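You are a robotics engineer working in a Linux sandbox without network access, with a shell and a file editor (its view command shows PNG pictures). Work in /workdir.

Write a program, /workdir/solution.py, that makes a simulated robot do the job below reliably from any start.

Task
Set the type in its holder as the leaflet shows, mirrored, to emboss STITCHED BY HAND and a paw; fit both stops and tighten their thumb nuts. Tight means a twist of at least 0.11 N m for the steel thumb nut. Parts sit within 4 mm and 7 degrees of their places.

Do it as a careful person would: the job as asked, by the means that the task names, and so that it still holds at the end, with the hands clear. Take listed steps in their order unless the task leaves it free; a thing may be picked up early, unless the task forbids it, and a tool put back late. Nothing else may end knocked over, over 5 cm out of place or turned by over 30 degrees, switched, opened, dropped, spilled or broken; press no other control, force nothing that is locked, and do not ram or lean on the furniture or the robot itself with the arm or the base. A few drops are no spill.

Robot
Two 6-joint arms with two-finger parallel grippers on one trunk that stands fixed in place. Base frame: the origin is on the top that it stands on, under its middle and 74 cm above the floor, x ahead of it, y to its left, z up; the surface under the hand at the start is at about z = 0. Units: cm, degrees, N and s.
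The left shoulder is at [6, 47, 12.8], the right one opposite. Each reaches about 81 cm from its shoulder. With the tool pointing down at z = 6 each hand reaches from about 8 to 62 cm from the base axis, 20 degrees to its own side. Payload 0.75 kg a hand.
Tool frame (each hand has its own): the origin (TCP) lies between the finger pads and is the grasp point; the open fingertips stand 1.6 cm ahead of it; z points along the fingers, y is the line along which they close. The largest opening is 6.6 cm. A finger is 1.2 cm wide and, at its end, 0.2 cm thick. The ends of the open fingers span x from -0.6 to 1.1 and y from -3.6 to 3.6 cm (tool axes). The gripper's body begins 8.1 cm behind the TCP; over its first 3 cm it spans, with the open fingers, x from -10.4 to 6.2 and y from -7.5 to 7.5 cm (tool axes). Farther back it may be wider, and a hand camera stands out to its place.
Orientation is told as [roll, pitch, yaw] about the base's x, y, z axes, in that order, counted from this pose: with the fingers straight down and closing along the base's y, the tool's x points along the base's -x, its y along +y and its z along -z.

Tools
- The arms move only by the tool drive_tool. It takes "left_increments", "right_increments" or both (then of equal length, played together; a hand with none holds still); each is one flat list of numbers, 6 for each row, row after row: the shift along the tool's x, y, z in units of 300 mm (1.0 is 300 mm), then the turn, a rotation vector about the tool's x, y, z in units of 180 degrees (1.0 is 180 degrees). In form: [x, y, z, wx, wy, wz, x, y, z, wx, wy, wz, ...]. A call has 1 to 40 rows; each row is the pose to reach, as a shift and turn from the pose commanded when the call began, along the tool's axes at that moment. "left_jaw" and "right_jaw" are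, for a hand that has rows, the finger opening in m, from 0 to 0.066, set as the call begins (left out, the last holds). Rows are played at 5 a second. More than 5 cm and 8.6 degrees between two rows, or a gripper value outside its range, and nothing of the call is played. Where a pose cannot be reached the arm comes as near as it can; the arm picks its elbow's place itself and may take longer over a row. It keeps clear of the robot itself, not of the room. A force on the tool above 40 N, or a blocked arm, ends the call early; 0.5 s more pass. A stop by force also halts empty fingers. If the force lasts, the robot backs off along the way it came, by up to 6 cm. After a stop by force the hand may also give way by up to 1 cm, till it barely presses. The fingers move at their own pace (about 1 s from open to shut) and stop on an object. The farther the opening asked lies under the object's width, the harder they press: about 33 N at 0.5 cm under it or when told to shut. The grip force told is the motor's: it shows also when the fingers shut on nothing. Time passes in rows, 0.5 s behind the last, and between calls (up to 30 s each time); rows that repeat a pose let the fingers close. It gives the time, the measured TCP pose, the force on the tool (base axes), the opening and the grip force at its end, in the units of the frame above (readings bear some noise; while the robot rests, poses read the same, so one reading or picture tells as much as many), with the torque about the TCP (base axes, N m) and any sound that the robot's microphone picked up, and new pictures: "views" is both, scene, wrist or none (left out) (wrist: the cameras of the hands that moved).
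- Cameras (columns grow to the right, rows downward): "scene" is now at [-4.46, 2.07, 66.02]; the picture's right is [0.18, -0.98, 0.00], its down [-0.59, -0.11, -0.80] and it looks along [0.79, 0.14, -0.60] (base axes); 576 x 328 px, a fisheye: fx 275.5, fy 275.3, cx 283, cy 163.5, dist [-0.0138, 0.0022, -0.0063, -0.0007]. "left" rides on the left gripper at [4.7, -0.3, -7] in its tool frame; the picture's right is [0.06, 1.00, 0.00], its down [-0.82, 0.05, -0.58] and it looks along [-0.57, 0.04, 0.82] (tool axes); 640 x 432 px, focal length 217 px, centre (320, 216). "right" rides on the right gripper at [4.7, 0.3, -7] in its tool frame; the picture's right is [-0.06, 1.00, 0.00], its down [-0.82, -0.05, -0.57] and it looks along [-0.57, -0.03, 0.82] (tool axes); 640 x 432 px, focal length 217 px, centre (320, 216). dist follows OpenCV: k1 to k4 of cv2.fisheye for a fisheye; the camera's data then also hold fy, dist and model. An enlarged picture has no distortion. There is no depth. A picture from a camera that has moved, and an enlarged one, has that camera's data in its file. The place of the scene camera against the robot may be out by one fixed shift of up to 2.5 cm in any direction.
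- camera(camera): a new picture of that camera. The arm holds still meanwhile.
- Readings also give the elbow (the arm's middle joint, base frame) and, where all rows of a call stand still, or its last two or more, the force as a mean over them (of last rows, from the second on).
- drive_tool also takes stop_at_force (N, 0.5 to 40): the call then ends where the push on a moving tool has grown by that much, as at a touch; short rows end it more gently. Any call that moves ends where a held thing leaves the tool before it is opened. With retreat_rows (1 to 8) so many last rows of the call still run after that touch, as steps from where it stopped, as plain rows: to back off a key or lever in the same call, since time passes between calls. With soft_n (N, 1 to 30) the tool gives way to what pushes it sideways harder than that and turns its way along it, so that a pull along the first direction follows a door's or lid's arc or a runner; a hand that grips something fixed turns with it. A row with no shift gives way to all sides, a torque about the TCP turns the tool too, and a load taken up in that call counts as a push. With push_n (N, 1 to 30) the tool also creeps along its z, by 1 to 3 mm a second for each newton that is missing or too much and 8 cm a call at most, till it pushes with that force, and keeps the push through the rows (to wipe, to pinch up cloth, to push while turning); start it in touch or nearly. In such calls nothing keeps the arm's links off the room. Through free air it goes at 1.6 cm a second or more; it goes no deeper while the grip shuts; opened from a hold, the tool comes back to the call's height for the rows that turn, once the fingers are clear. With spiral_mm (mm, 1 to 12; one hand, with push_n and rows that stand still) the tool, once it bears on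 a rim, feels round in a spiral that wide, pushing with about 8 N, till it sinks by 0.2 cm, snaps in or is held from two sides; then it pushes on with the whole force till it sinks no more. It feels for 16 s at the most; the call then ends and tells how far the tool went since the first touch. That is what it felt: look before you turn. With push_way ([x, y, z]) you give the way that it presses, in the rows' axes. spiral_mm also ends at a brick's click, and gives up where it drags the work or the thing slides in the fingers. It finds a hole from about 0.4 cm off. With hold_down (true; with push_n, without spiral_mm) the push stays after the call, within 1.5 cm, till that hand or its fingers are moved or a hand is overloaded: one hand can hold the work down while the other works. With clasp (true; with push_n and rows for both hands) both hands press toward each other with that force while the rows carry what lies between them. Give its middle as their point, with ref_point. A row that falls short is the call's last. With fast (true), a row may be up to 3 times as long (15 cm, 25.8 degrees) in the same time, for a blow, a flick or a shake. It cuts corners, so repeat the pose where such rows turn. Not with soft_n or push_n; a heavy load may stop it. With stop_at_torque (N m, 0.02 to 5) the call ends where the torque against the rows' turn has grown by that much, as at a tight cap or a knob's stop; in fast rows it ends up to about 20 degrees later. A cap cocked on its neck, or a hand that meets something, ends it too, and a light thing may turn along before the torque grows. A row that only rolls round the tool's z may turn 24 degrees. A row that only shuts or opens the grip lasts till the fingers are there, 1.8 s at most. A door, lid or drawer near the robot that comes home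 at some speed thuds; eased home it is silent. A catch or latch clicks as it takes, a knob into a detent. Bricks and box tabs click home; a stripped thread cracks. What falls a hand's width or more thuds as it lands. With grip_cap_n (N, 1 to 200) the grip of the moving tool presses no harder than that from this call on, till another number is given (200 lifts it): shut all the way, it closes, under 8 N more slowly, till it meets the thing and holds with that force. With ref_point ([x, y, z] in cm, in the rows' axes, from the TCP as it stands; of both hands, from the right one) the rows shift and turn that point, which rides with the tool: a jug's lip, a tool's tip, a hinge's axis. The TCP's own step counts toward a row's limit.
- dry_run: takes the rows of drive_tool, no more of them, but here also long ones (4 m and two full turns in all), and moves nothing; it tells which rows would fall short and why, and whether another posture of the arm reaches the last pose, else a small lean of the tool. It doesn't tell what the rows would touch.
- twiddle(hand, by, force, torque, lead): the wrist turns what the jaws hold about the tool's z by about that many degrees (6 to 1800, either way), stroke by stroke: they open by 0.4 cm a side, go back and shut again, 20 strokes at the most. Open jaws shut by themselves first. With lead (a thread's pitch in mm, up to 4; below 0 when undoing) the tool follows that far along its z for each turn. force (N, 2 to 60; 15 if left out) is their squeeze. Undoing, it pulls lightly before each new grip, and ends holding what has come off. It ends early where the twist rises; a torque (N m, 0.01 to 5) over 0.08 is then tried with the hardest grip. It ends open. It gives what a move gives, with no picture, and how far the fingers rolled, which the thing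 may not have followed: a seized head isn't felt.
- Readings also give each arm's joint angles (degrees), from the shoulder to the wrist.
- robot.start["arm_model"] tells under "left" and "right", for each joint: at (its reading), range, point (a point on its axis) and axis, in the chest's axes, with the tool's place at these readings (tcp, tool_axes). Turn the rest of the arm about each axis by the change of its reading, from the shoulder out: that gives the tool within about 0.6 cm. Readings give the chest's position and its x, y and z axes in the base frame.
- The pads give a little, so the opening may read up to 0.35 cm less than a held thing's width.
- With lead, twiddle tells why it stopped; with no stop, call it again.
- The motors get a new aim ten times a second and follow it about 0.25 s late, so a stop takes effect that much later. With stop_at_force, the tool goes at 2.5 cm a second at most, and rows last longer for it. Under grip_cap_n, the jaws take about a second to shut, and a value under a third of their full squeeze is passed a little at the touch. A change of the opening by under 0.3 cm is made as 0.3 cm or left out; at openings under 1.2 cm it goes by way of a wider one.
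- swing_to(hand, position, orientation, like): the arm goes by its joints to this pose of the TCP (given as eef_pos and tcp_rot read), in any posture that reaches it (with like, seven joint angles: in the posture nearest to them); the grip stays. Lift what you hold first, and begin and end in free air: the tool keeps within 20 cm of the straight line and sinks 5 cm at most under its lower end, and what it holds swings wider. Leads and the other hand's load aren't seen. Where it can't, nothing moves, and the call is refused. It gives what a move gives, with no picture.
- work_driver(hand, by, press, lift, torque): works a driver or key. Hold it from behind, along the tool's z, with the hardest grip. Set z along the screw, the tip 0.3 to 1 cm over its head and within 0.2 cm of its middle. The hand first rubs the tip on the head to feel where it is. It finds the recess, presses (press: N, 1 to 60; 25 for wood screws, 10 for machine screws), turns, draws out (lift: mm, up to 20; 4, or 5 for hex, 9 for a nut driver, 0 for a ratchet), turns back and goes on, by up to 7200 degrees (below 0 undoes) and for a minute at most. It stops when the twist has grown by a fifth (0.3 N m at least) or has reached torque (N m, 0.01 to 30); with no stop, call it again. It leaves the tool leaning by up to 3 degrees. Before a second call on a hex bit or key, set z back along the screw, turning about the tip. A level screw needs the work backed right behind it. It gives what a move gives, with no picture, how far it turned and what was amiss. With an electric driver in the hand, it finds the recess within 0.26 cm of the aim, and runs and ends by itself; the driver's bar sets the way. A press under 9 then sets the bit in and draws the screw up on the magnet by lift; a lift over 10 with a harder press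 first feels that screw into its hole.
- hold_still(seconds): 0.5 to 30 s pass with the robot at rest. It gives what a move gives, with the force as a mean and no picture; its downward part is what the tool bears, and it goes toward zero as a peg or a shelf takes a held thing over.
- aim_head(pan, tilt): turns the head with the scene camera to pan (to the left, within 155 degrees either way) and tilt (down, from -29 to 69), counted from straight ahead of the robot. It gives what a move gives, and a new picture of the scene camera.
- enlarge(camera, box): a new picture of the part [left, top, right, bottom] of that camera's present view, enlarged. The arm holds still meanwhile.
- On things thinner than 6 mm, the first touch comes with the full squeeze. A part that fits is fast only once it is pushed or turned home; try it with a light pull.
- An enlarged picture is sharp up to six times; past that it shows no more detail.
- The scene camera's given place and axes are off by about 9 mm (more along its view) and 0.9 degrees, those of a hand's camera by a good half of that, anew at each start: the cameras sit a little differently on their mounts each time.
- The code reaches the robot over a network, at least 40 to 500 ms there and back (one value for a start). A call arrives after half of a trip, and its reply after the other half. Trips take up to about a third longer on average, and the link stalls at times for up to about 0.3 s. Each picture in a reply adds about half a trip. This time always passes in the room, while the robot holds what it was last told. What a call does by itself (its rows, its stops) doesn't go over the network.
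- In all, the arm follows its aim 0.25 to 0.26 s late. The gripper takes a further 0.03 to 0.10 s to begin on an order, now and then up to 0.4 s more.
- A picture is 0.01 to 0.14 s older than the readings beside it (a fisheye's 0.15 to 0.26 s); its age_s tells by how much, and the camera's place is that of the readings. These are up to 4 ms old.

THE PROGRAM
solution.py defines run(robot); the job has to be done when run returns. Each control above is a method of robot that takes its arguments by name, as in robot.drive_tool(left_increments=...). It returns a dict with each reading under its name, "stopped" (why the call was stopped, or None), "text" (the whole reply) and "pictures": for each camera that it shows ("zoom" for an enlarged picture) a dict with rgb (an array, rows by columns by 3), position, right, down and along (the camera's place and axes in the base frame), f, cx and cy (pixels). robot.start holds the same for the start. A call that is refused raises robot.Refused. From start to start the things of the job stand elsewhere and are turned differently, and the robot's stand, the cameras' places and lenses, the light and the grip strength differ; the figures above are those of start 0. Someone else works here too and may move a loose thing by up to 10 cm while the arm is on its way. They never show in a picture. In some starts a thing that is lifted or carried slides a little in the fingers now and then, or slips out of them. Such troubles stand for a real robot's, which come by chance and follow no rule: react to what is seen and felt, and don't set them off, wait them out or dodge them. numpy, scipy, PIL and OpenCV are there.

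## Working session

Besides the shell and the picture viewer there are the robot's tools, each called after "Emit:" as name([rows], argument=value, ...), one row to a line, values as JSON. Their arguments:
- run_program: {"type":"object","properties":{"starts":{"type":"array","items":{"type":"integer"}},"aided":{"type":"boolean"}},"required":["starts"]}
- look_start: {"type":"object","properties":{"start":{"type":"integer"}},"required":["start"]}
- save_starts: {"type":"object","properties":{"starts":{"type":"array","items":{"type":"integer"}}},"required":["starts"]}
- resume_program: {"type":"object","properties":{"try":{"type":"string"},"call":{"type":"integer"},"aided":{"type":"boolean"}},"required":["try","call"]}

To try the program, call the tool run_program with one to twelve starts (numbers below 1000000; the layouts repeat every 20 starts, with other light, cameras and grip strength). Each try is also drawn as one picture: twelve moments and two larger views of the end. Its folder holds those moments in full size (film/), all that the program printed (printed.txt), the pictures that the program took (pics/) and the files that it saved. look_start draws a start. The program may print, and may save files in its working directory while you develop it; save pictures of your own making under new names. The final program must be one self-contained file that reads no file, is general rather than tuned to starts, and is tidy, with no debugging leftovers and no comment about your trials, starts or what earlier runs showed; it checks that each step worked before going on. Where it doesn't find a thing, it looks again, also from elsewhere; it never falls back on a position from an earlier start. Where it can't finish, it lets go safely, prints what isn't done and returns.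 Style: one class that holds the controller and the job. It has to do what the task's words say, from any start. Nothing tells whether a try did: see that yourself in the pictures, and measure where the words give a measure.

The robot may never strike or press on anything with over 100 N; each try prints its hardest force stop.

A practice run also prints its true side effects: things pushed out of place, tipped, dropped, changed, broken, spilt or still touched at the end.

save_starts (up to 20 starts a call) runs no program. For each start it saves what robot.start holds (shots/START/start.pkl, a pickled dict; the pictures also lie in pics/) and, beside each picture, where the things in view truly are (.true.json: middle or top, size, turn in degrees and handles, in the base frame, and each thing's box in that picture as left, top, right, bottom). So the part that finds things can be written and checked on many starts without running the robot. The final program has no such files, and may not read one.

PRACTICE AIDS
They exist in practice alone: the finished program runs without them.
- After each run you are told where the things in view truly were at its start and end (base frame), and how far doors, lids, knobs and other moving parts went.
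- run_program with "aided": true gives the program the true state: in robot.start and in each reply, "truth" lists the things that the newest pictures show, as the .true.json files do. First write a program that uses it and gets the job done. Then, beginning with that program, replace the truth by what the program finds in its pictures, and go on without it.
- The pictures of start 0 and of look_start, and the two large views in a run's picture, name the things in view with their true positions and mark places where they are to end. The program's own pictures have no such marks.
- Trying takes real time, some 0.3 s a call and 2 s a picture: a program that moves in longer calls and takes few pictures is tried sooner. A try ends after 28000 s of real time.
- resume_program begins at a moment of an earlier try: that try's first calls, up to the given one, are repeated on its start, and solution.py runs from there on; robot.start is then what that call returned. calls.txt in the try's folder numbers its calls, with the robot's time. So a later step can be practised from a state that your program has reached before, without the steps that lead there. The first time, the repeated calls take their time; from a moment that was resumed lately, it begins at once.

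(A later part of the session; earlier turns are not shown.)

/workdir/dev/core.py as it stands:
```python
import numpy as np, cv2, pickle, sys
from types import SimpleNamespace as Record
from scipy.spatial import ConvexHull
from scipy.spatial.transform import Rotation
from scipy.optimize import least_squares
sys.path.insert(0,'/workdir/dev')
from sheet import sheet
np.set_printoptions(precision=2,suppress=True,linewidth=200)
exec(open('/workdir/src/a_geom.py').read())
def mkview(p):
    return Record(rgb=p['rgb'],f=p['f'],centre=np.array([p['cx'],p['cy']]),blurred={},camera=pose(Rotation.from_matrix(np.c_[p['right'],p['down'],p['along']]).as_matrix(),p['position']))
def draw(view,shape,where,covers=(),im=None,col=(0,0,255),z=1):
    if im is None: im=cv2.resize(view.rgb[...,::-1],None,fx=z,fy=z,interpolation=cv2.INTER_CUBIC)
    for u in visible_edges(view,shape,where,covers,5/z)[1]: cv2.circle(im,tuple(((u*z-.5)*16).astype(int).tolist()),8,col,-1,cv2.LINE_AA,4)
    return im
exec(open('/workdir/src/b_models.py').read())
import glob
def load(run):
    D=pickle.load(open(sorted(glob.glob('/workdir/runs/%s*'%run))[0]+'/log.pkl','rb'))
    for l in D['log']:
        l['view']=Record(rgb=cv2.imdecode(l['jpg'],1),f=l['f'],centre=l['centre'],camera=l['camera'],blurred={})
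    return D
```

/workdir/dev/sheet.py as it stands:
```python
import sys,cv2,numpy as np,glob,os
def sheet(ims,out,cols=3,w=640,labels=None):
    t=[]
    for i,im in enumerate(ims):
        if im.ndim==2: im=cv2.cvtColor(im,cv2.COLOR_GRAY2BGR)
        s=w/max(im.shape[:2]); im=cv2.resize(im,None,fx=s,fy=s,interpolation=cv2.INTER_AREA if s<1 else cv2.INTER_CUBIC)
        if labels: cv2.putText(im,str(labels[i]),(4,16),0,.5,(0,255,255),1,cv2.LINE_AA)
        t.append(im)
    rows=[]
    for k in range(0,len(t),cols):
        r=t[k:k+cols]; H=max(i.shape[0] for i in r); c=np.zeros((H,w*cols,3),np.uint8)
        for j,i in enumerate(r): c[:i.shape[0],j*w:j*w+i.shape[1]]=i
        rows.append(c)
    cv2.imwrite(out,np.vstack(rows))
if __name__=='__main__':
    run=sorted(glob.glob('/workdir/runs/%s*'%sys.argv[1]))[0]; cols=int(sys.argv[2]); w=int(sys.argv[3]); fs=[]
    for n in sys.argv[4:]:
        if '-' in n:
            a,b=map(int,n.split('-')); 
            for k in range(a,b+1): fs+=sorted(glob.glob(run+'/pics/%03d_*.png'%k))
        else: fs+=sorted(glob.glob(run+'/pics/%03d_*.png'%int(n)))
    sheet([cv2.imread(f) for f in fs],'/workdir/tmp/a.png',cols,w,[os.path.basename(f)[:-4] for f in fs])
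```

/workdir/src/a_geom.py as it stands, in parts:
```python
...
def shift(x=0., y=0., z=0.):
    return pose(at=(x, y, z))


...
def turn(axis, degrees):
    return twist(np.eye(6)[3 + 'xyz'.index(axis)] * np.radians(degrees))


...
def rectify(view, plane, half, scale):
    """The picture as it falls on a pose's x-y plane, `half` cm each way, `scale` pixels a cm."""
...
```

Emit:
run_program(starts=[31,32,33,34,35,36,37,38,39], aided=true)

```text
start 31: the program ran to its end; ended at 84 s after 105 calls; force stops 0; side effects: none; picture: runs/012_start31/film.png
truly, at the start (base frame, cm): type holder middle [33.5, -3.1, 1.4], turned 35.0 degrees; letter s block middle [26.1, -35.2, 2.0], turned 134.0 degrees; letter t block middle [39.8, 25.0, 2.0], turned 134.0 degrees; letter i block middle [44.5, -35.3, 2.0], turned -122.0 degrees; letter t block middle [28.6, 27.3, 2.0], turned 28.0 degrees; letter c block middle [34.4, 39.8, 1.0], turned -11.0 degrees; letter h block middle [41.2, -21.9, 2.0], turned 44.0 degrees; letter e block middle [37.3, 40.0, 0.7], turned 173.0 degrees; letter d block middle [35.8, -15.7, 0.8], turned -20.0 degrees; letter b block middle [31.2, -28.4, 2.0], turned -22.0 degrees; letter y block middle [35.3, 25.5, 2.0], turned 90.0 degrees; space block middle [27.1, 20.7, 1.7], turned -57.0 degrees; letter h block middle [31.4, -16.0, 0.8], turned -130.0 degrees; letter a block middle [47.4, -43.4, 0.8], turned 115.0 degrees; letter n block middle [43.2, 18.6, 2.0], turned -116.0 degrees; letter d block middle [38.0, -41.8, 2.0], turned -29.0 degrees
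truly, at the end (base frame, cm): type holder middle [33.5, -3.1, 1.4], turned 35.0 degrees; letter s block middle [26.1, -35.2, 2.0], turned 134.0 degrees; letter t block middle [39.8, 25.0, 2.0], turned 134.0 degrees; letter i block middle [44.5, -35.3, 2.0], turned -122.0 degrees; letter t block middle [28.6, 27.3, 2.0], turned 28.0 degrees; letter c block middle [34.4, 39.8, 1.0], turned -11.0 degrees; letter h block middle [41.2, -21.9, 2.0], turned 44.0 degrees; letter e block middle [37.3, 40.0, 0.7], turned 173.0 degrees; letter d block middle [35.8, -15.7, 0.8], turned -20.0 degrees; letter b block middle [31.2, -28.4, 2.0], turned -22.0 degrees; letter y block middle [35.3, 25.5, 2.0], turned 90.0 degrees; space block middle [27.1, 20.7, 1.7], turned -57.0 degrees; letter h block middle [31.4, -16.0, 0.8], turned -130.0 degrees; letter a block middle [47.4, -43.4, 0.8], turned 115.0 degrees; letter n block middle [43.2, 18.6, 2.0], turned -116.0 degrees; letter d block middle [38.0, -41.8, 2.0], turned -29.0 degrees
real 81 cpu 5

start 32: the program ran to its end; ended at 99 s after 103 calls; force stops 0; side effects: none; picture: runs/012_start32/film.png
truly, at the start (base frame, cm): type holder middle [32.5, -2.0, 1.4], turned -90.0 degrees; letter s block middle [26.2, -25.1, 2.0], turned 2.0 degrees; letter t block middle [49.3, 29.6, 1.0], turned -76.0 degrees; letter i block middle [43.4, -31.6, 2.0], turned -129.0 degrees; letter t block middle [32.5, 35.1, 2.0], turned -1.0 degrees; letter c block middle [32.1, 30.9, 2.0], turned -114.0 degrees; letter h block middle [33.7, -18.5, 2.0], turned -48.0 degrees; letter e block middle [30.4, 18.9, 2.0], turned -45.0 degrees; letter d block middle [32.0, -35.6, 2.0], turned -136.0 degrees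; letter b block middle [46.5, -36.5, 1.0], turned -104.0 degrees; letter y block middle [47.2, 18.0, 0.8], turned 91.0 degrees; space block middle [44.0, 12.8, 1.7], turned -80.0 degrees; letter h block middle [41.9, -24.2, 2.0], turned -161.0 degrees; letter a block middle [38.0, -41.2, 2.0], turned -54.0 degrees; letter n block middle [30.1, 23.5, 2.0], turned 73.0 degrees; letter d block middle [40.2, -21.0, 2.0], turned 100.0 degrees
truly, at the end (base frame, cm): type holder middle [32.5, -2.0, 1.4], turned -90.0 degrees; letter s block middle [26.2, -25.1, 2.0], turned 2.0 degrees; letter t block middle [49.3, 29.6, 1.0], turned -76.0 degrees; letter i block middle [43.4, -31.6, 2.0], turned -129.0 degrees; letter t block middle [32.5, 35.1, 2.0], turned -1.0 degrees; letter c block middle [32.1, 30.9, 2.0], turned -114.0 degrees; letter h block middle [33.7, -18.5, 2.0], turned -48.0 degrees; letter e block middle [30.4, 18.9, 2.0], turned -45.0 degrees; letter d block middle [32.0, -35.6, 2.0], turned -136.0 degrees; letter b block middle [46.5, -36.5, 1.0], turned -104.0 degrees; letter y block middle [47.2, 18.0, 0.8], turned 91.0 degrees; space block middle [44.0, 12.8, 1.7], turned -80.0 degrees; letter h block middle [41.9, -24.2, 2.0], turned -161.0 degrees; letter a block middle [38.0, -41.2, 2.0], turned -54.0 degrees; letter n block middle [30.1, 23.5, 2.0], turned 73.0 degrees; letter d block middle [40.2, -21.0, 2.0], turned 100.0 degrees
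real 87 cpu 5

start 33: the program ran to its end; ended at 97 s after 102 calls; force stops 0; side effects: none; picture: runs/012_start33/film.png
truly, at the start (base frame, cm): type holder middle [31.2, -4.1, 1.4], turned -139.0 degrees; letter s block middle [44.1, -36.1, 0.8], turned 178.0 degrees; letter t block middle [27.4, 39.0, 0.8], turned 93.0 degrees; letter i block middle [34.0, -41.7, 2.0], turned -39.0 degrees; letter t block middle [32.2, 36.8, 2.0], turned -153.0 degrees; letter c block middle [39.1, 24.5, 2.0], turned -13.0 degrees; letter h block middle [38.3, -28.5, 2.0], turned 170.0 degrees; letter e block middle [45.5, 19.3, 2.0], turned -149.0 degrees; letter d block middle [39.2, -39.3, 2.0], turned 145.0 degrees; letter b block middle [43.0, -30.4, 2.0], turned 159.0 degrees; letter y block middle [43.1, 13.3, 2.0], turned -128.0 degrees; space block middle [29.1, 33.0, 1.7], turned -91.0 degrees; letter h block middle [28.9, -17.7, 2.0], turned 47.0 degrees; letter a block middle [27.5, -30.5, 2.0], turned 47.0 degrees; letter n block middle [34.5, 17.2, 2.0], turned 64.0 degrees; letter d block middle [47.0, -36.0, 1.2], turned -176.0 degrees
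truly, at the end (base frame, cm): type holder middle [31.2, -4.1, 1.4], turned -139.0 degrees; letter s block middle [44.1, -36.1, 0.8], turned 178.0 degrees; letter t block middle [27.4, 39.0, 0.8], turned 93.0 degrees; letter i block middle [34.0, -41.7, 2.0], turned -39.0 degrees; letter t block middle [32.2, 36.8, 2.0], turned -153.0 degrees; letter c block middle [39.1, 24.5, 2.0], turned -13.0 degrees; letter h block middle [38.3, -28.5, 2.0], turned 170.0 degrees; letter e block middle [45.5, 19.3, 2.0], turned -149.0 degrees; letter d block middle [39.2, -39.3, 2.0], turned 145.0 degrees; letter b block middle [43.0, -30.4, 2.0], turned 159.0 degrees; letter y block middle [43.1, 13.3, 2.0], turned -128.0 degrees; space block middle [29.1, 33.0, 1.7], turned -91.0 degrees; letter h block middle [28.9, -17.7, 2.0], turned 47.0 degrees; letter a block middle [27.5, -30.5, 2.0], turned 47.0 degrees; letter n block middle [34.5, 17.2, 2.0], turned 64.0 degrees; letter d block middle [47.0, -36.0, 1.2], turned -176.0 degrees
real 86 cpu 5

start 34: the program ran to its end; ended at 92 s after 106 calls; force stops 0; side effects: none; picture: runs/012_start34/film.png
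truly, at the start (base frame, cm): type holder middle [32.5, -2.0, 1.4], turned -90.0 degrees; letter s block middle [28.1, -38.7, 2.0], turned 54.0 degrees; letter t block middle [39.2, 36.1, 2.0], turned -174.0 degrees; letter i block middle [31.0, -28.9, 2.0], turned 145.0 degrees; letter t block middle [40.2, 9.0, 0.8], turned -88.0 degrees; letter c block middle [40.7, 21.6, 2.0], turned 151.0 degrees; letter h block middle [47.3, -26.0, 1.5], turned -128.0 degrees; letter e block middle [34.0, 37.5, 1.2], turned 86.0 degrees; letter d block middle [43.3, -39.6, 2.0], turned -164.0 degrees; letter b block middle [39.9, -13.4, 0.7], turned 3.0 degrees; letter y block middle [25.9, 25.8, 2.0], turned -127.0 degrees; space block middle [38.2, 28.9, 1.7], turned -112.0 degrees; letter h block middle [47.4, -34.9, 1.0], turned -98.0 degrees; letter a block middle [31.7, -21.8, 2.0], turned -1.0 degrees; letter n block middle [44.9, 13.0, 2.0], turned 86.0 degrees; letter d block middle [36.0, -25.4, 2.0], turned -115.0 degrees
truly, at the end (base frame, cm): type holder middle [32.5, -2.0, 1.4], turned -90.0 degrees; letter s block middle [28.1, -38.7, 2.0], turned 54.0 degrees; letter t block middle [39.2, 36.1, 2.0], turned -174.0 degrees; letter i block middle [31.0, -28.9, 2.0], turned 145.0 degrees; letter t block middle [40.2, 9.0, 0.8], turned -88.0 degrees; letter c block middle [40.7, 21.6, 2.0], turned 151.0 degrees; letter h block middle [47.3, -26.0, 1.5], turned -128.0 degrees; letter e block middle [34.0, 37.5, 1.2], turned 86.0 degrees; letter d block middle [43.3, -39.6, 2.0], turned -164.0 degrees; letter b block middle [39.9, -13.4, 0.7], turned 3.0 degrees; letter y block middle [25.9, 25.8, 2.0], turned -127.0 degrees; space block middle [38.2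, 28.9, 1.7], turned -112.0 degrees; letter h block middle [47.4, -34.9, 1.0], turned -98.0 degrees; letter a block middle [31.7, -21.8, 2.0], turned -1.0 degrees; letter n block middle [44.9, 13.0, 2.0], turned 86.0 degrees; letter d block middle [36.0, -25.4, 2.0], turned -115.0 degrees
real 84 cpu 5

start 35: the program ran to its end; ended at 84 s after 103 calls; force stops 0; side effects: none; picture: runs/012_start35/film.png
truly, at the start (base frame, cm): type holder middle [32.7, -4.2, 1.4], turned 176.0 degrees; letter s block middle [29.6, -38.6, 2.0], turned -93.0 degrees; letter t block middle [45.0, 29.2, 2.0], turned -167.0 degrees; letter i block middle [39.4, -42.6, 0.5], turned 89.0 degrees; letter t block middle [34.5, 12.6, 2.0], turned 29.0 degrees; letter c block middle [34.3, 33.9, 2.0], turned -20.0 degrees; letter h block middle [29.4, -30.1, 2.0], turned -28.0 degrees; letter e block middle [40.7, 19.9, 2.0], turned -145.0 degrees; letter d block middle [46.1, -16.1, 0.8], turned 92.0 degrees; letter b block middle [40.6, -34.3, 2.0], turned 11.0 degrees; letter y block middle [34.7, 22.8, 2.0], turned -138.0 degrees; letter h block middle [43.4, -42.2, 0.8], turned 175.0 degrees; letter a block middle [30.3, -21.2, 2.0], turned 46.0 degrees; letter n block middle [43.1, 36.5, 2.0], turned 2.0 degrees; letter d block middle [36.2, -34.9, 2.0], turned 96.0 degrees; paw block middle [26.7, 36.5, 2.0], turned 120.0 degrees
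truly, at the end (base frame, cm): type holder middle [32.7, -4.2, 1.4], turned 176.0 degrees; letter s block middle [29.6, -38.6, 2.0], turned -93.0 degrees; letter t block middle [45.0, 29.2, 2.0], turned -167.0 degrees; letter i block middle [39.4, -42.6, 0.5], turned 89.0 degrees; letter t block middle [34.5, 12.6, 2.0], turned 29.0 degrees; letter c block middle [34.3, 33.9, 2.0], turned -20.0 degrees; letter h block middle [29.4, -30.1, 2.0], turned -28.0 degrees; letter e block middle [40.7, 19.9, 2.0], turned -145.0 degrees; letter d block middle [46.1, -16.1, 0.8], turned 92.0 degrees; letter b block middle [40.6, -34.3, 2.0], turned 11.0 degrees; letter y block middle [34.7, 22.8, 2.0], turned -138.0 degrees; letter h block middle [43.4, -42.2, 0.8], turned 175.0 degrees; letter a block middle [30.3, -21.2, 2.0], turned 46.0 degrees; letter n block middle [43.1, 36.5, 2.0], turned 2.0 degrees; letter d block middle [36.2, -34.9, 2.0], turned 96.0 degrees; paw block middle [26.7, 36.5, 2.0], turned 120.0 degrees
real 82 cpu 5

start 36: the program ran to its end; ended at 95 s after 104 calls; force stops 0; side effects: none; picture: runs/012_start36/film.png
truly, at the start (base frame, cm): type holder middle [35.0, -5.3, 1.4], turned 167.0 degrees; letter s block middle [26.2, -24.8, 2.0], turned 169.0 degrees; letter t block middle [47.1, 10.8, 0.8], turned 86.0 degrees; letter i block middle [32.9, -32.7, 2.0], turned 94.0 degrees; letter t block middle [30.2, 17.9, 2.0], turned -111.0 degrees; letter c block middle [45.3, 20.0, 2.0], turned 67.0 degrees; letter h block middle [26.9, -43.9, 1.0], turned 2.0 degrees; letter e block middle [31.7, 13.6, 2.0], turned 4.0 degrees; letter d block middle [44.2, -26.2, 2.0], turned -167.0 degrees; letter b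 block middle [30.7, -39.0, 2.0], turned -82.0 degrees; letter y block middle [31.8, 29.9, 2.0], turned 16.0 degrees; space block middle [41.6, 37.3, 0.9], turned -94.0 degrees; letter h block middle [35.9, -39.4, 2.0], turned -56.0 degrees; letter a block middle [41.7, -39.3, 2.0], turned 60.0 degrees; letter n block middle [36.1, 30.0, 2.0], turned 43.0 degrees; letter d block middle [40.2, -25.8, 2.0], turned 24.0 degrees
truly, at the end (base frame, cm): type holder middle [35.0, -5.3, 1.4], turned 167.0 degrees; letter s block middle [26.2, -24.8, 2.0], turned 169.0 degrees; letter t block middle [47.1, 10.8, 0.8], turned 86.0 degrees; letter i block middle [32.9, -32.7, 2.0], turned 94.0 degrees; letter t block middle [30.2, 17.9, 2.0], turned -111.0 degrees; letter c block middle [45.3, 20.0, 2.0], turned 67.0 degrees; letter h block middle [26.9, -43.9, 1.0], turned 2.0 degrees; letter e block middle [31.7, 13.6, 2.0], turned 4.0 degrees; letter d block middle [44.2, -26.2, 2.0], turned -167.0 degrees; letter b block middle [30.7, -39.0, 2.0], turned -82.0 degrees; letter y block middle [31.8, 29.9, 2.0], turned 16.0 degrees; space block middle [41.6, 37.3, 0.9], turned -94.0 degrees; letter h block middle [35.9, -39.4, 2.0], turned -56.0 degrees; letter a block middle [41.7, -39.3, 2.0], turned 60.0 degrees; letter n block middle [36.1, 30.0, 2.0], turned 43.0 degrees; letter d block middle [40.2, -25.8, 2.0], turned 24.0 degrees
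real 88 cpu 5

start 37: the program ran to its end; ended at 90 s after 102 calls; force stops 0; side effects: none; picture: runs/012_start37/film.png
truly, at the start (base frame, cm): type holder middle [35.3, -3.7, 1.4], turned 35.0 degrees; letter s block middle [41.8, -36.0, 2.0], turned -12.0 degrees; letter t block middle [26.6, 28.3, 2.0], turned 59.0 degrees; letter i block middle [30.2, -24.5, 2.0], turned -110.0 degrees; letter t block middle [30.0, 36.5, 2.0], turned 34.0 degrees; letter c block middle [33.4, 39.8, 1.0], turned -179.0 degrees; letter h block middle [28.7, -18.5, 2.0], turned 177.0 degrees; letter e block middle [30.9, 22.1, 2.0], turned -120.0 degrees; letter d block middle [41.3, -40.2, 2.0], turned 121.0 degrees; letter b block middle [45.8, -34.0, 2.0], turned -102.0 degrees; letter y block middle [45.9, 22.2, 2.0], turned -67.0 degrees; space block middle [40.2, 26.1, 1.7], turned -85.0 degrees; letter h block middle [31.2, -43.7, 1.0], turned 169.0 degrees; letter a block middle [32.3, -28.1, 2.0], turned 8.0 degrees; letter n block middle [34.2, 10.2, 0.8], turned 161.0 degrees; letter d block middle [42.3, -21.6, 2.0], turned -148.0 degrees
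truly, at the end (base frame, cm): type holder middle [35.3, -3.7, 1.4], turned 35.0 degrees; letter s block middle [41.8, -36.0, 2.0], turned -12.0 degrees; letter t block middle [26.6, 28.3, 2.0], turned 59.0 degrees; letter i block middle [30.2, -24.5, 2.0], turned -110.0 degrees; letter t block middle [30.0, 36.5, 2.0], turned 34.0 degrees; letter c block middle [33.4, 39.8, 1.0], turned -179.0 degrees; letter h block middle [28.7, -18.5, 2.0], turned 177.0 degrees; letter e block middle [30.9, 22.1, 2.0], turned -120.0 degrees; letter d block middle [41.3, -40.2, 2.0], turned 121.0 degrees; letter b block middle [45.8, -34.0, 2.0], turned -102.0 degrees; letter y block middle [45.9, 22.2, 2.0], turned -67.0 degrees; letter h block middle [31.2, -43.7, 1.0], turned 169.0 degrees; letter a block middle [32.3, -28.1, 2.0], turned 8.0 degrees; letter n block middle [34.2, 10.2, 0.8], turned 161.0 degrees; letter d block middle [42.3, -21.6, 2.0], turned -148.0 degrees; paw block middle [28.2, 32.2, 2.0], turned 115.0 degrees
real 80 cpu 5

start 38: the program ran to its end; ended at 92 s after 106 calls; force stops 0; side effects: none; picture: runs/012_start38/film.png
truly, at the start (base frame, cm): type holder middle [37.0, -0.7, 1.4], turned 176.0 degrees; letter s block middle [26.3, -27.6, 2.0], turned -96.0 degrees; letter t block middle [42.4, 12.3, 2.0], turned -177.0 degrees; letter i block middle [46.0, -28.5, 0.5], turned 35.0 degrees; letter t block middle [28.3, 12.7, 2.0], turned 75.0 degrees; letter c block middle [38.0, 13.4, 2.0], turned 123.0 degrees; letter h block middle [42.4, -24.7, 2.0], turned 126.0 degrees; letter e block middle [35.8, 38.5, 0.7], turned -5.0 degrees; letter d block middle [26.9, -31.4, 2.0], turned 149.0 degrees;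 letter b block middle [42.3, -37.3, 2.0], turned -178.0 degrees; letter y block middle [48.6, 29.9, 0.8], turned 173.0 degrees; space block middle [45.3, 39.0, 0.4], turned 25.0 degrees; letter h block middle [44.4, -17.8, 2.0], turned 32.0 degrees; letter a block middle [30.6, -23.1, 2.0], turned -43.0 degrees; letter n block middle [31.1, 20.7, 2.0], turned 133.0 degrees; letter d block middle [37.0, -29.4, 2.0], turned -81.0 degrees
truly, at the end (base frame, cm): type holder middle [37.0, -0.7, 1.4], turned 176.0 degrees; letter s block middle [26.3, -27.6, 2.0], turned -96.0 degrees; letter t block middle [42.4, 12.3, 2.0], turned -177.0 degrees; letter i block middle [46.0, -28.5, 0.5], turned 35.0 degrees; letter t block middle [28.3, 12.7, 2.0], turned 75.0 degrees; letter c block middle [38.0, 13.4, 2.0], turned 123.0 degrees; letter h block middle [42.4, -24.7, 2.0], turned 126.0 degrees; letter e block middle [35.8, 38.5, 0.7], turned -5.0 degrees; letter d block middle [26.9, -31.4, 2.0], turned 149.0 degrees; letter b block middle [42.3, -37.3, 2.0], turned -178.0 degrees; letter y block middle [48.6, 29.9, 0.8], turned 173.0 degrees; space block middle [45.3, 39.0, 0.4], turned 25.0 degrees; letter h block middle [44.4, -17.8, 2.0], turned 32.0 degrees; letter a block middle [30.6, -23.1, 2.0], turned -43.0 degrees; letter n block middle [31.1, 20.7, 2.0], turned 133.0 degrees; letter d block middle [37.0, -29.4, 2.0], turned -81.0 degrees
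real 88 cpu 5

start 39: the program ran to its end; ended at 110 s after 105 calls; force stops 0; side effects: none; picture: runs/012_start39/film.png
truly, at the start (base frame, cm): type holder middle [29.4, 0.4, 1.4], turned 10.0 degrees; letter s block middle [31.1, -16.3, 2.0], turned 139.0 degrees; letter t block middle [44.9, 33.0, 2.0], turned 53.0 degrees; letter i block middle [44.7, -30.9, 2.0], turned 89.0 degrees; letter t block middle [45.3, 39.7, 1.0], turned -2.0 degrees; letter c block middle [45.5, 17.0, 2.0], turned 100.0 degrees; letter h block middle [44.5, -36.8, 2.0], turned -120.0 degrees; letter e block middle [35.1, 35.5, 2.0], turned -91.0 degrees; letter d block middle [37.4, -21.7, 2.0], turned 100.0 degrees; letter b block middle [32.2, -21.8, 2.0], turned -112.0 degrees; letter y block middle [33.6, 16.5, 2.0], turned 6.0 degrees; space block middle [45.9, 28.0, 1.7], turned -62.0 degrees; letter h block middle [42.3, -27.8, 2.0], turned -177.0 degrees; letter a block middle [30.3, -37.7, 2.0], turned 67.0 degrees; letter n block middle [29.3, 19.3, 2.0], turned -163.0 degrees; letter d block middle [31.0, -30.6, 2.0], turned 57.0 degrees
truly, at the end (base frame, cm): type holder middle [29.4, 0.4, 1.4], turned 10.0 degrees; letter s block middle [31.1, -16.3, 2.0], turned 139.0 degrees; letter t block middle [44.9, 33.0, 2.0], turned 53.0 degrees; letter i block middle [44.7, -30.9, 2.0], turned 89.0 degrees; letter t block middle [45.3, 39.7, 1.0], turned -2.0 degrees; letter c block middle [45.5, 17.0, 2.0], turned 100.0 degrees; letter h block middle [44.5, -36.8, 2.0], turned -120.0 degrees; letter e block middle [35.1, 35.5, 2.0], turned -91.0 degrees; letter d block middle [37.4, -21.7, 2.0], turned 100.0 degrees; letter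 b block middle [32.2, -21.8, 2.0], turned -112.0 degrees; letter y block middle [33.6, 16.5, 2.0], turned 6.0 degrees; space block middle [45.9, 28.0, 1.7], turned -62.0 degrees; letter h block middle [42.3, -27.8, 2.0], turned -177.0 degrees; letter a block middle [30.3, -37.7, 2.0], turned 67.0 degrees; letter n block middle [29.3, 19.3, 2.0], turned -163.0 degrees; letter d block middle [31.0, -30.6, 2.0], turned 57.0 degrees
real 97 cpu 5
```

```bash
cd /workdir
cd dev; cat >> core.py <<'E'
SURVEYS=['011_start20','011_start21','011_start22','010_start3']+['011_start%d'%k for k in range(24,30)]+['010_start10']+['012_start%d'%k for k in range(31,40)]
def mosaic(D,z=1.5,scale=14,x=(20,54),y=(-50,50),tag='station'):
    """top-down map, image up = +X, image right = -Y"""
    plane=shift((x[0]+x[1])/2,(y[0]+y[1])/2,z)@turn('z',-90)
    half=((y[1]-y[0])/2,(x[1]-x[0])/2)
    out=None
    for l in D['log']:
        if l['tag']==tag:
            v=l['view']; im=rectify(v,plane,half,scale)
            w=Record(**v.__dict__); H,W=v.rgb.shape[:2]
            yy,xx=np.mgrid[:H,:W]; w.rgb=np.minimum(np.minimum(xx,W-1-xx),np.minimum(yy,H-1-yy)).astype(np.float32)
            m=rectify(w,plane,half,scale)
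            if out is None: out=np.zeros_like(im); best=np.zeros_like(m)
            out[m>best]=im[m>best]; best=np.maximum(best,m)
    return np.ascontiguousarray(out[::-1,:,::-1])
E
python - <<'E'
from core import *
for g in range(5):
    ims=[mosaic(load(r),scale=16) for r in SURVEYS[4*g:4*g+4]]
    for im,r in zip(ims,SURVEYS[4*g:]): cv2.putText(im,r,(700,30),0,.8,(0,255,255),2)
    cv2.imwrite('/workdir/tmp/m%d.png'%g,np.vstack(ims))
E
```

```text
(no output)
```

View /workdir/tmp/m0.png

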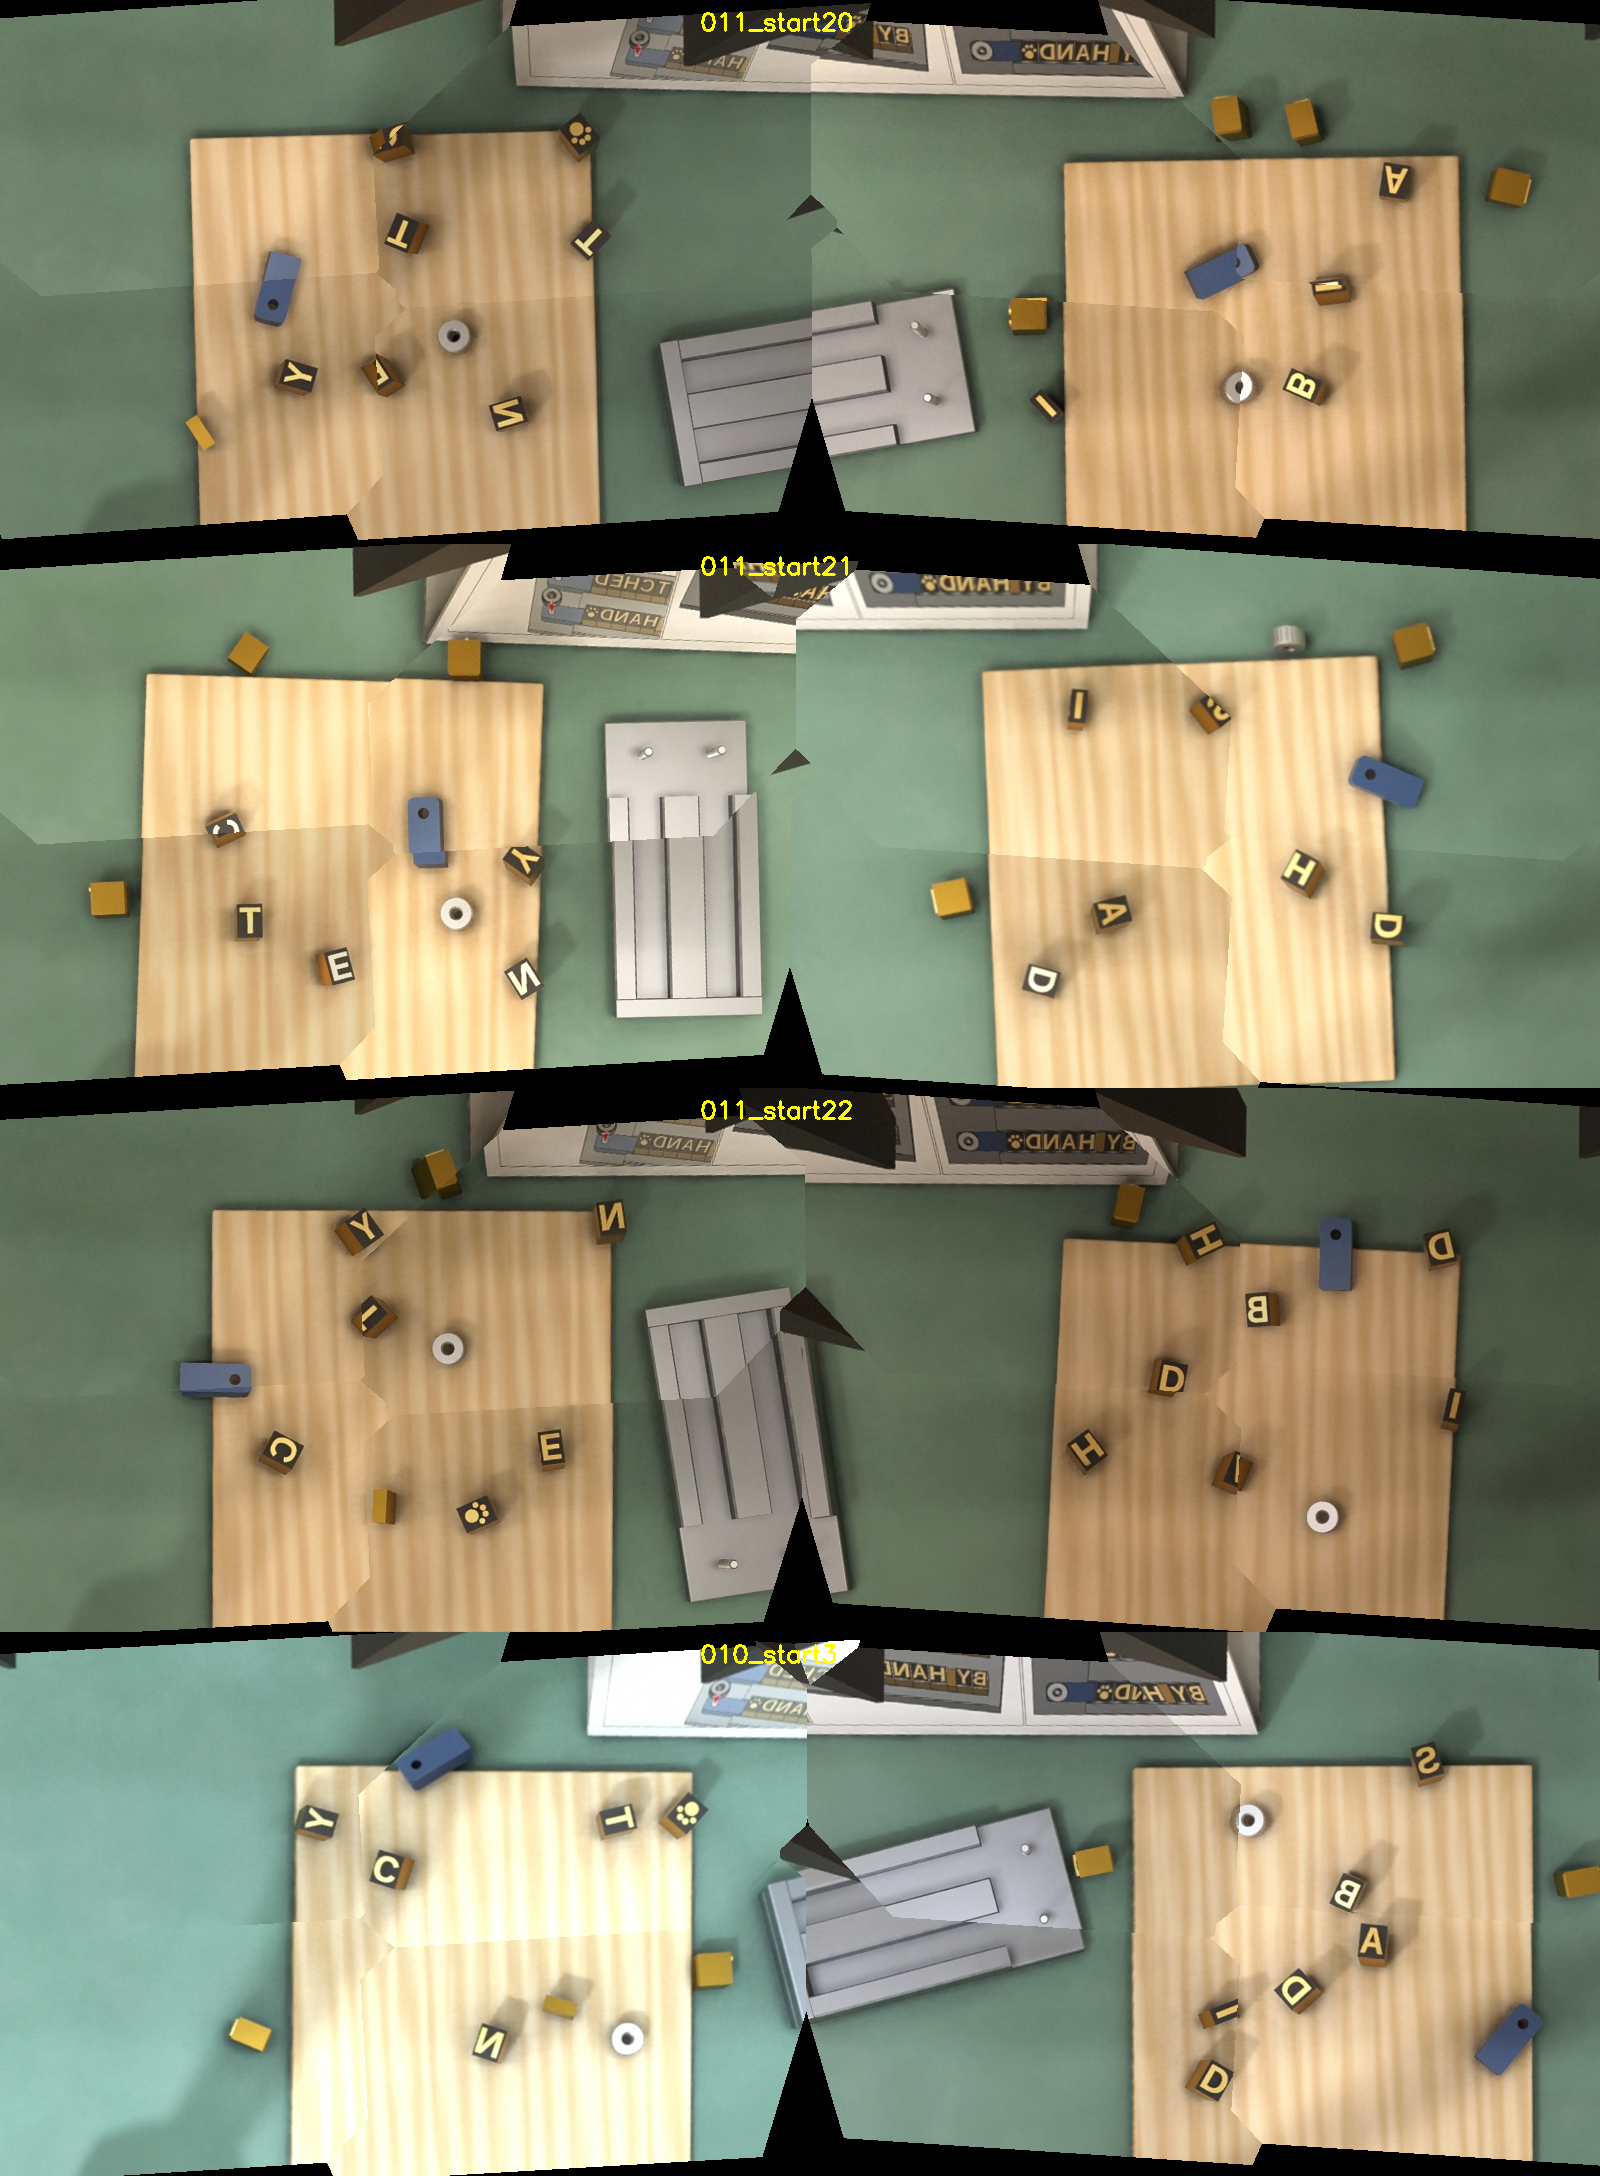

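```bash
cd /workdir/dev; python - <<'E'
from core import *
for g in range(2):
    rs=SURVEYS[4+8*g:12+8*g]
    ims=[mosaic(load(r),scale=10.5,x=(22,53),y=(-47,47)) for r in rs]
    for im,r in zip(ims,rs): cv2.putText(im,r[4:],(430,320),0,.7,(0,255,255),2)
    cv2.imwrite('/workdir/tmp/m%d.png'%g,np.vstack([np.hstack(ims[k:k+2]) for k in range(0,8,2)]))
E
```

```text
(no output)
```

View /workdir/tmp/m0.png

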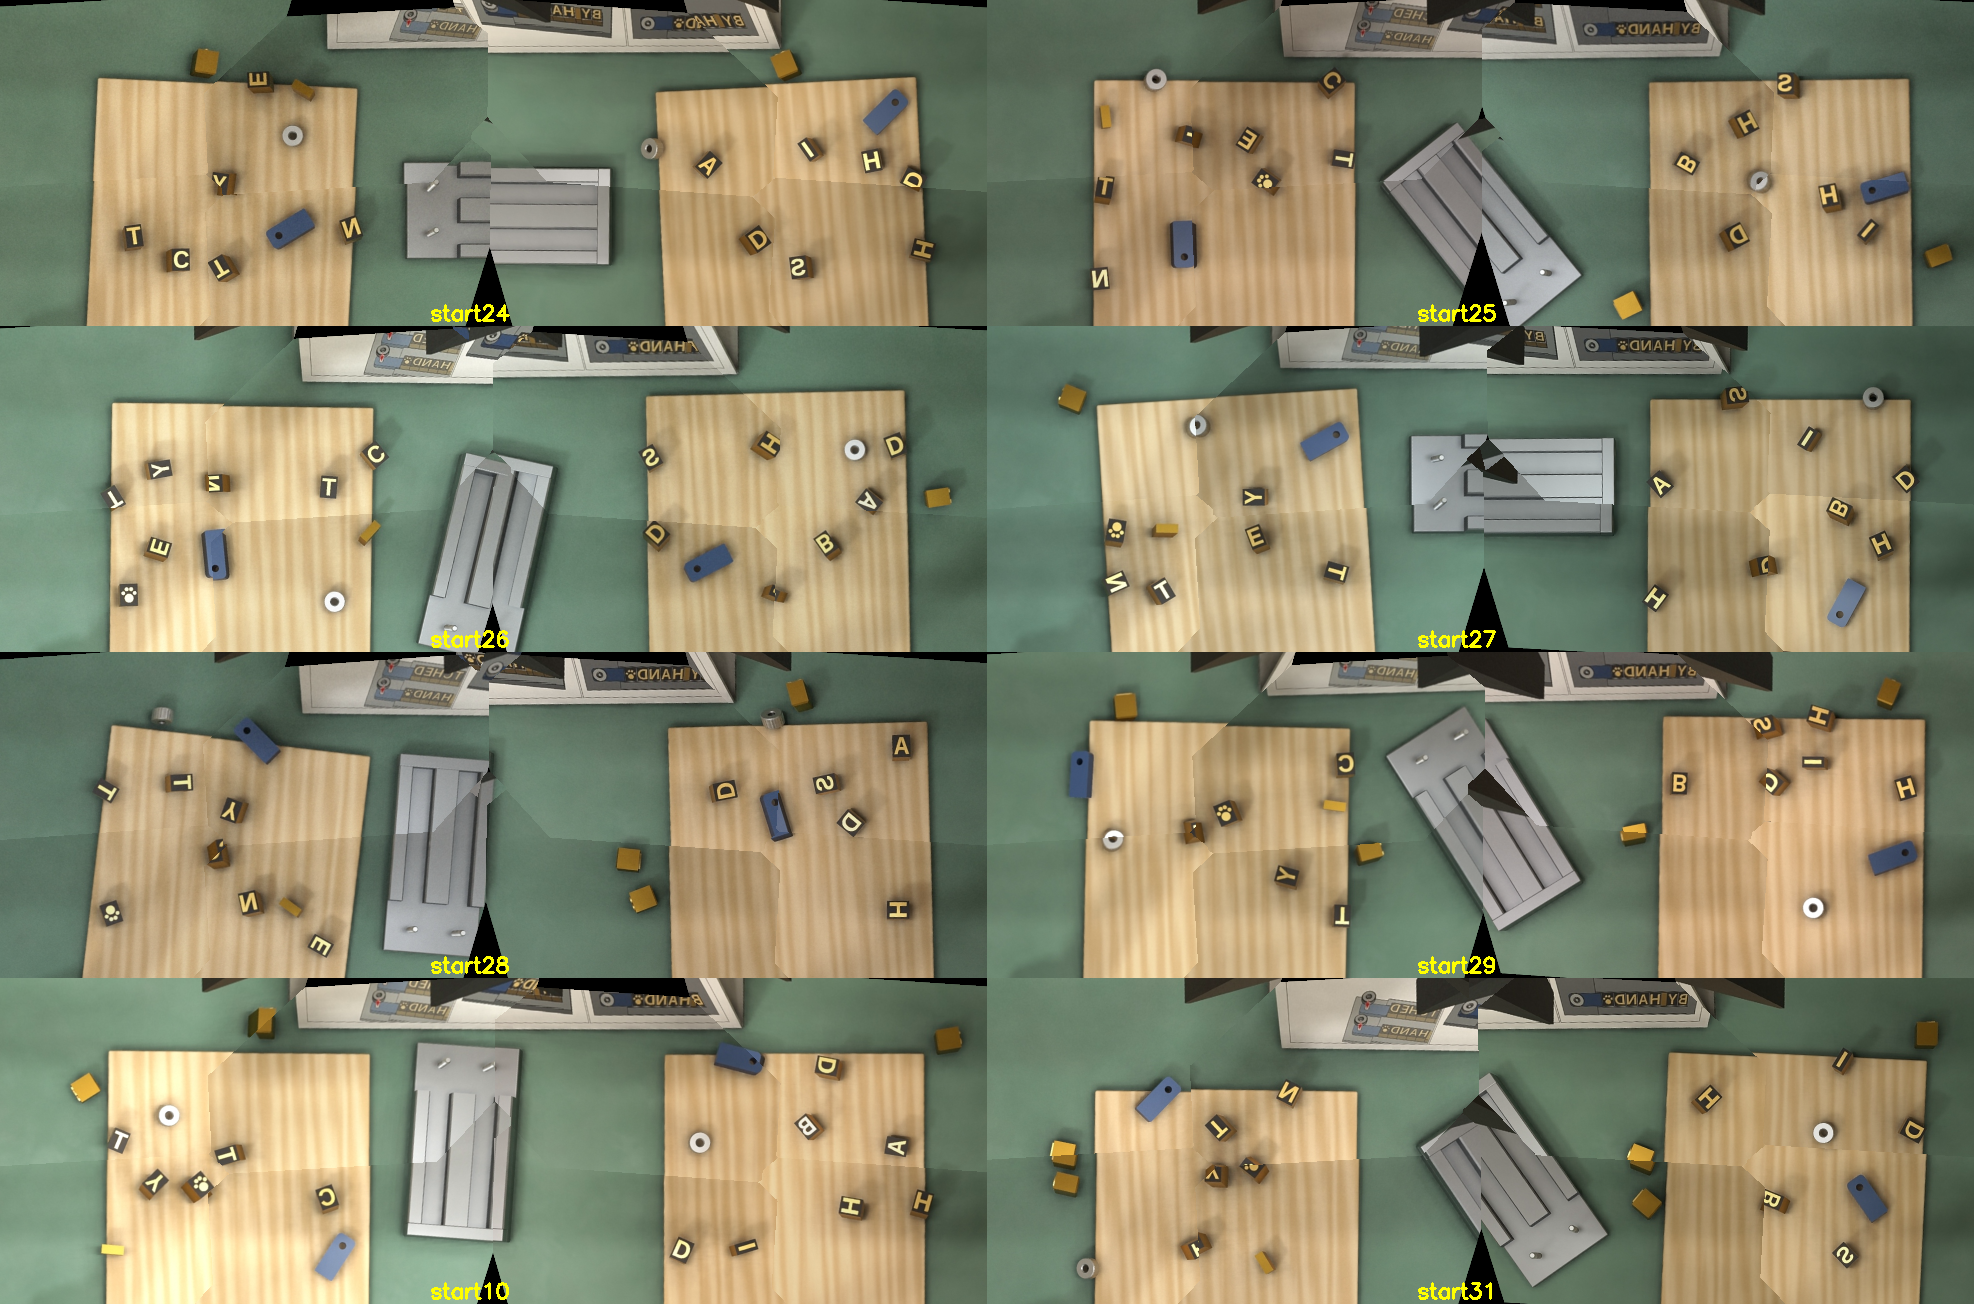

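View /workdir/tmp/m1.png

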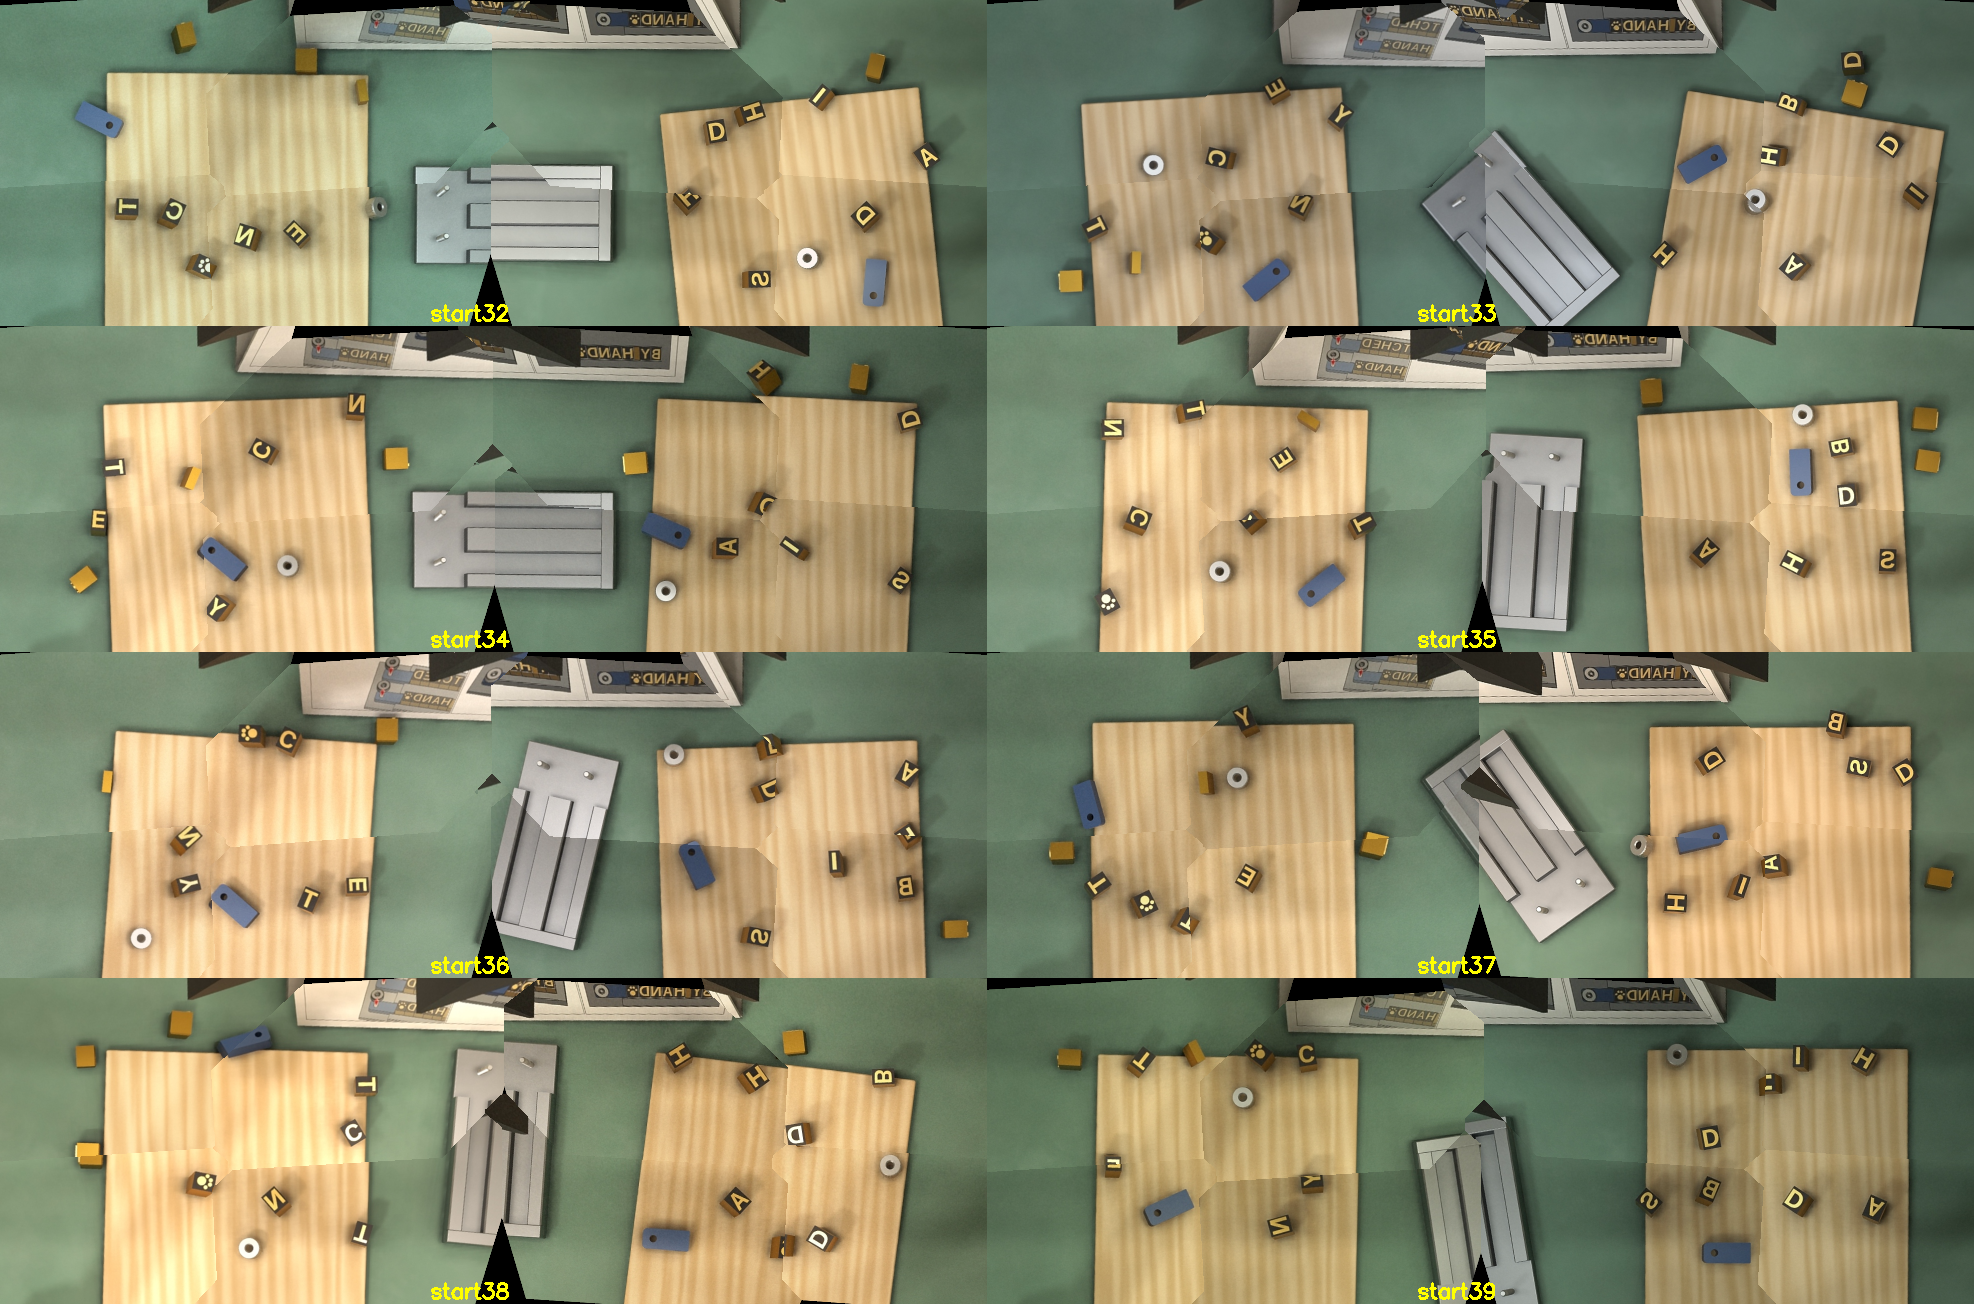

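```bash
cd /workdir
cd dev; python - <<'E'
from core import *
ims=[]
for r in ('011_start29','012_start34'):
    D=load(r); W=[l for l in D['log'] if l['tag']=='wide']
    for k in (0,1,2,6): ims.append(W[k]['view'].rgb[...,::-1].copy())
sheet(ims,'/workdir/tmp/a.png',4,480)
a=cv2.imread('/workdir/tmp/a.png'); b=[cv2.imread(glob.glob('/workdir/shots/%d/pics/*scene.png'%k)[0]) for k in (9,14,1)]
sheet(b,'/workdir/tmp/b.png',3,640)
cv2.imwrite('/workdir/tmp/a.png',np.vstack([a,cv2.imread('/workdir/tmp/b.png')]))
E
```

```text
(no output)
```

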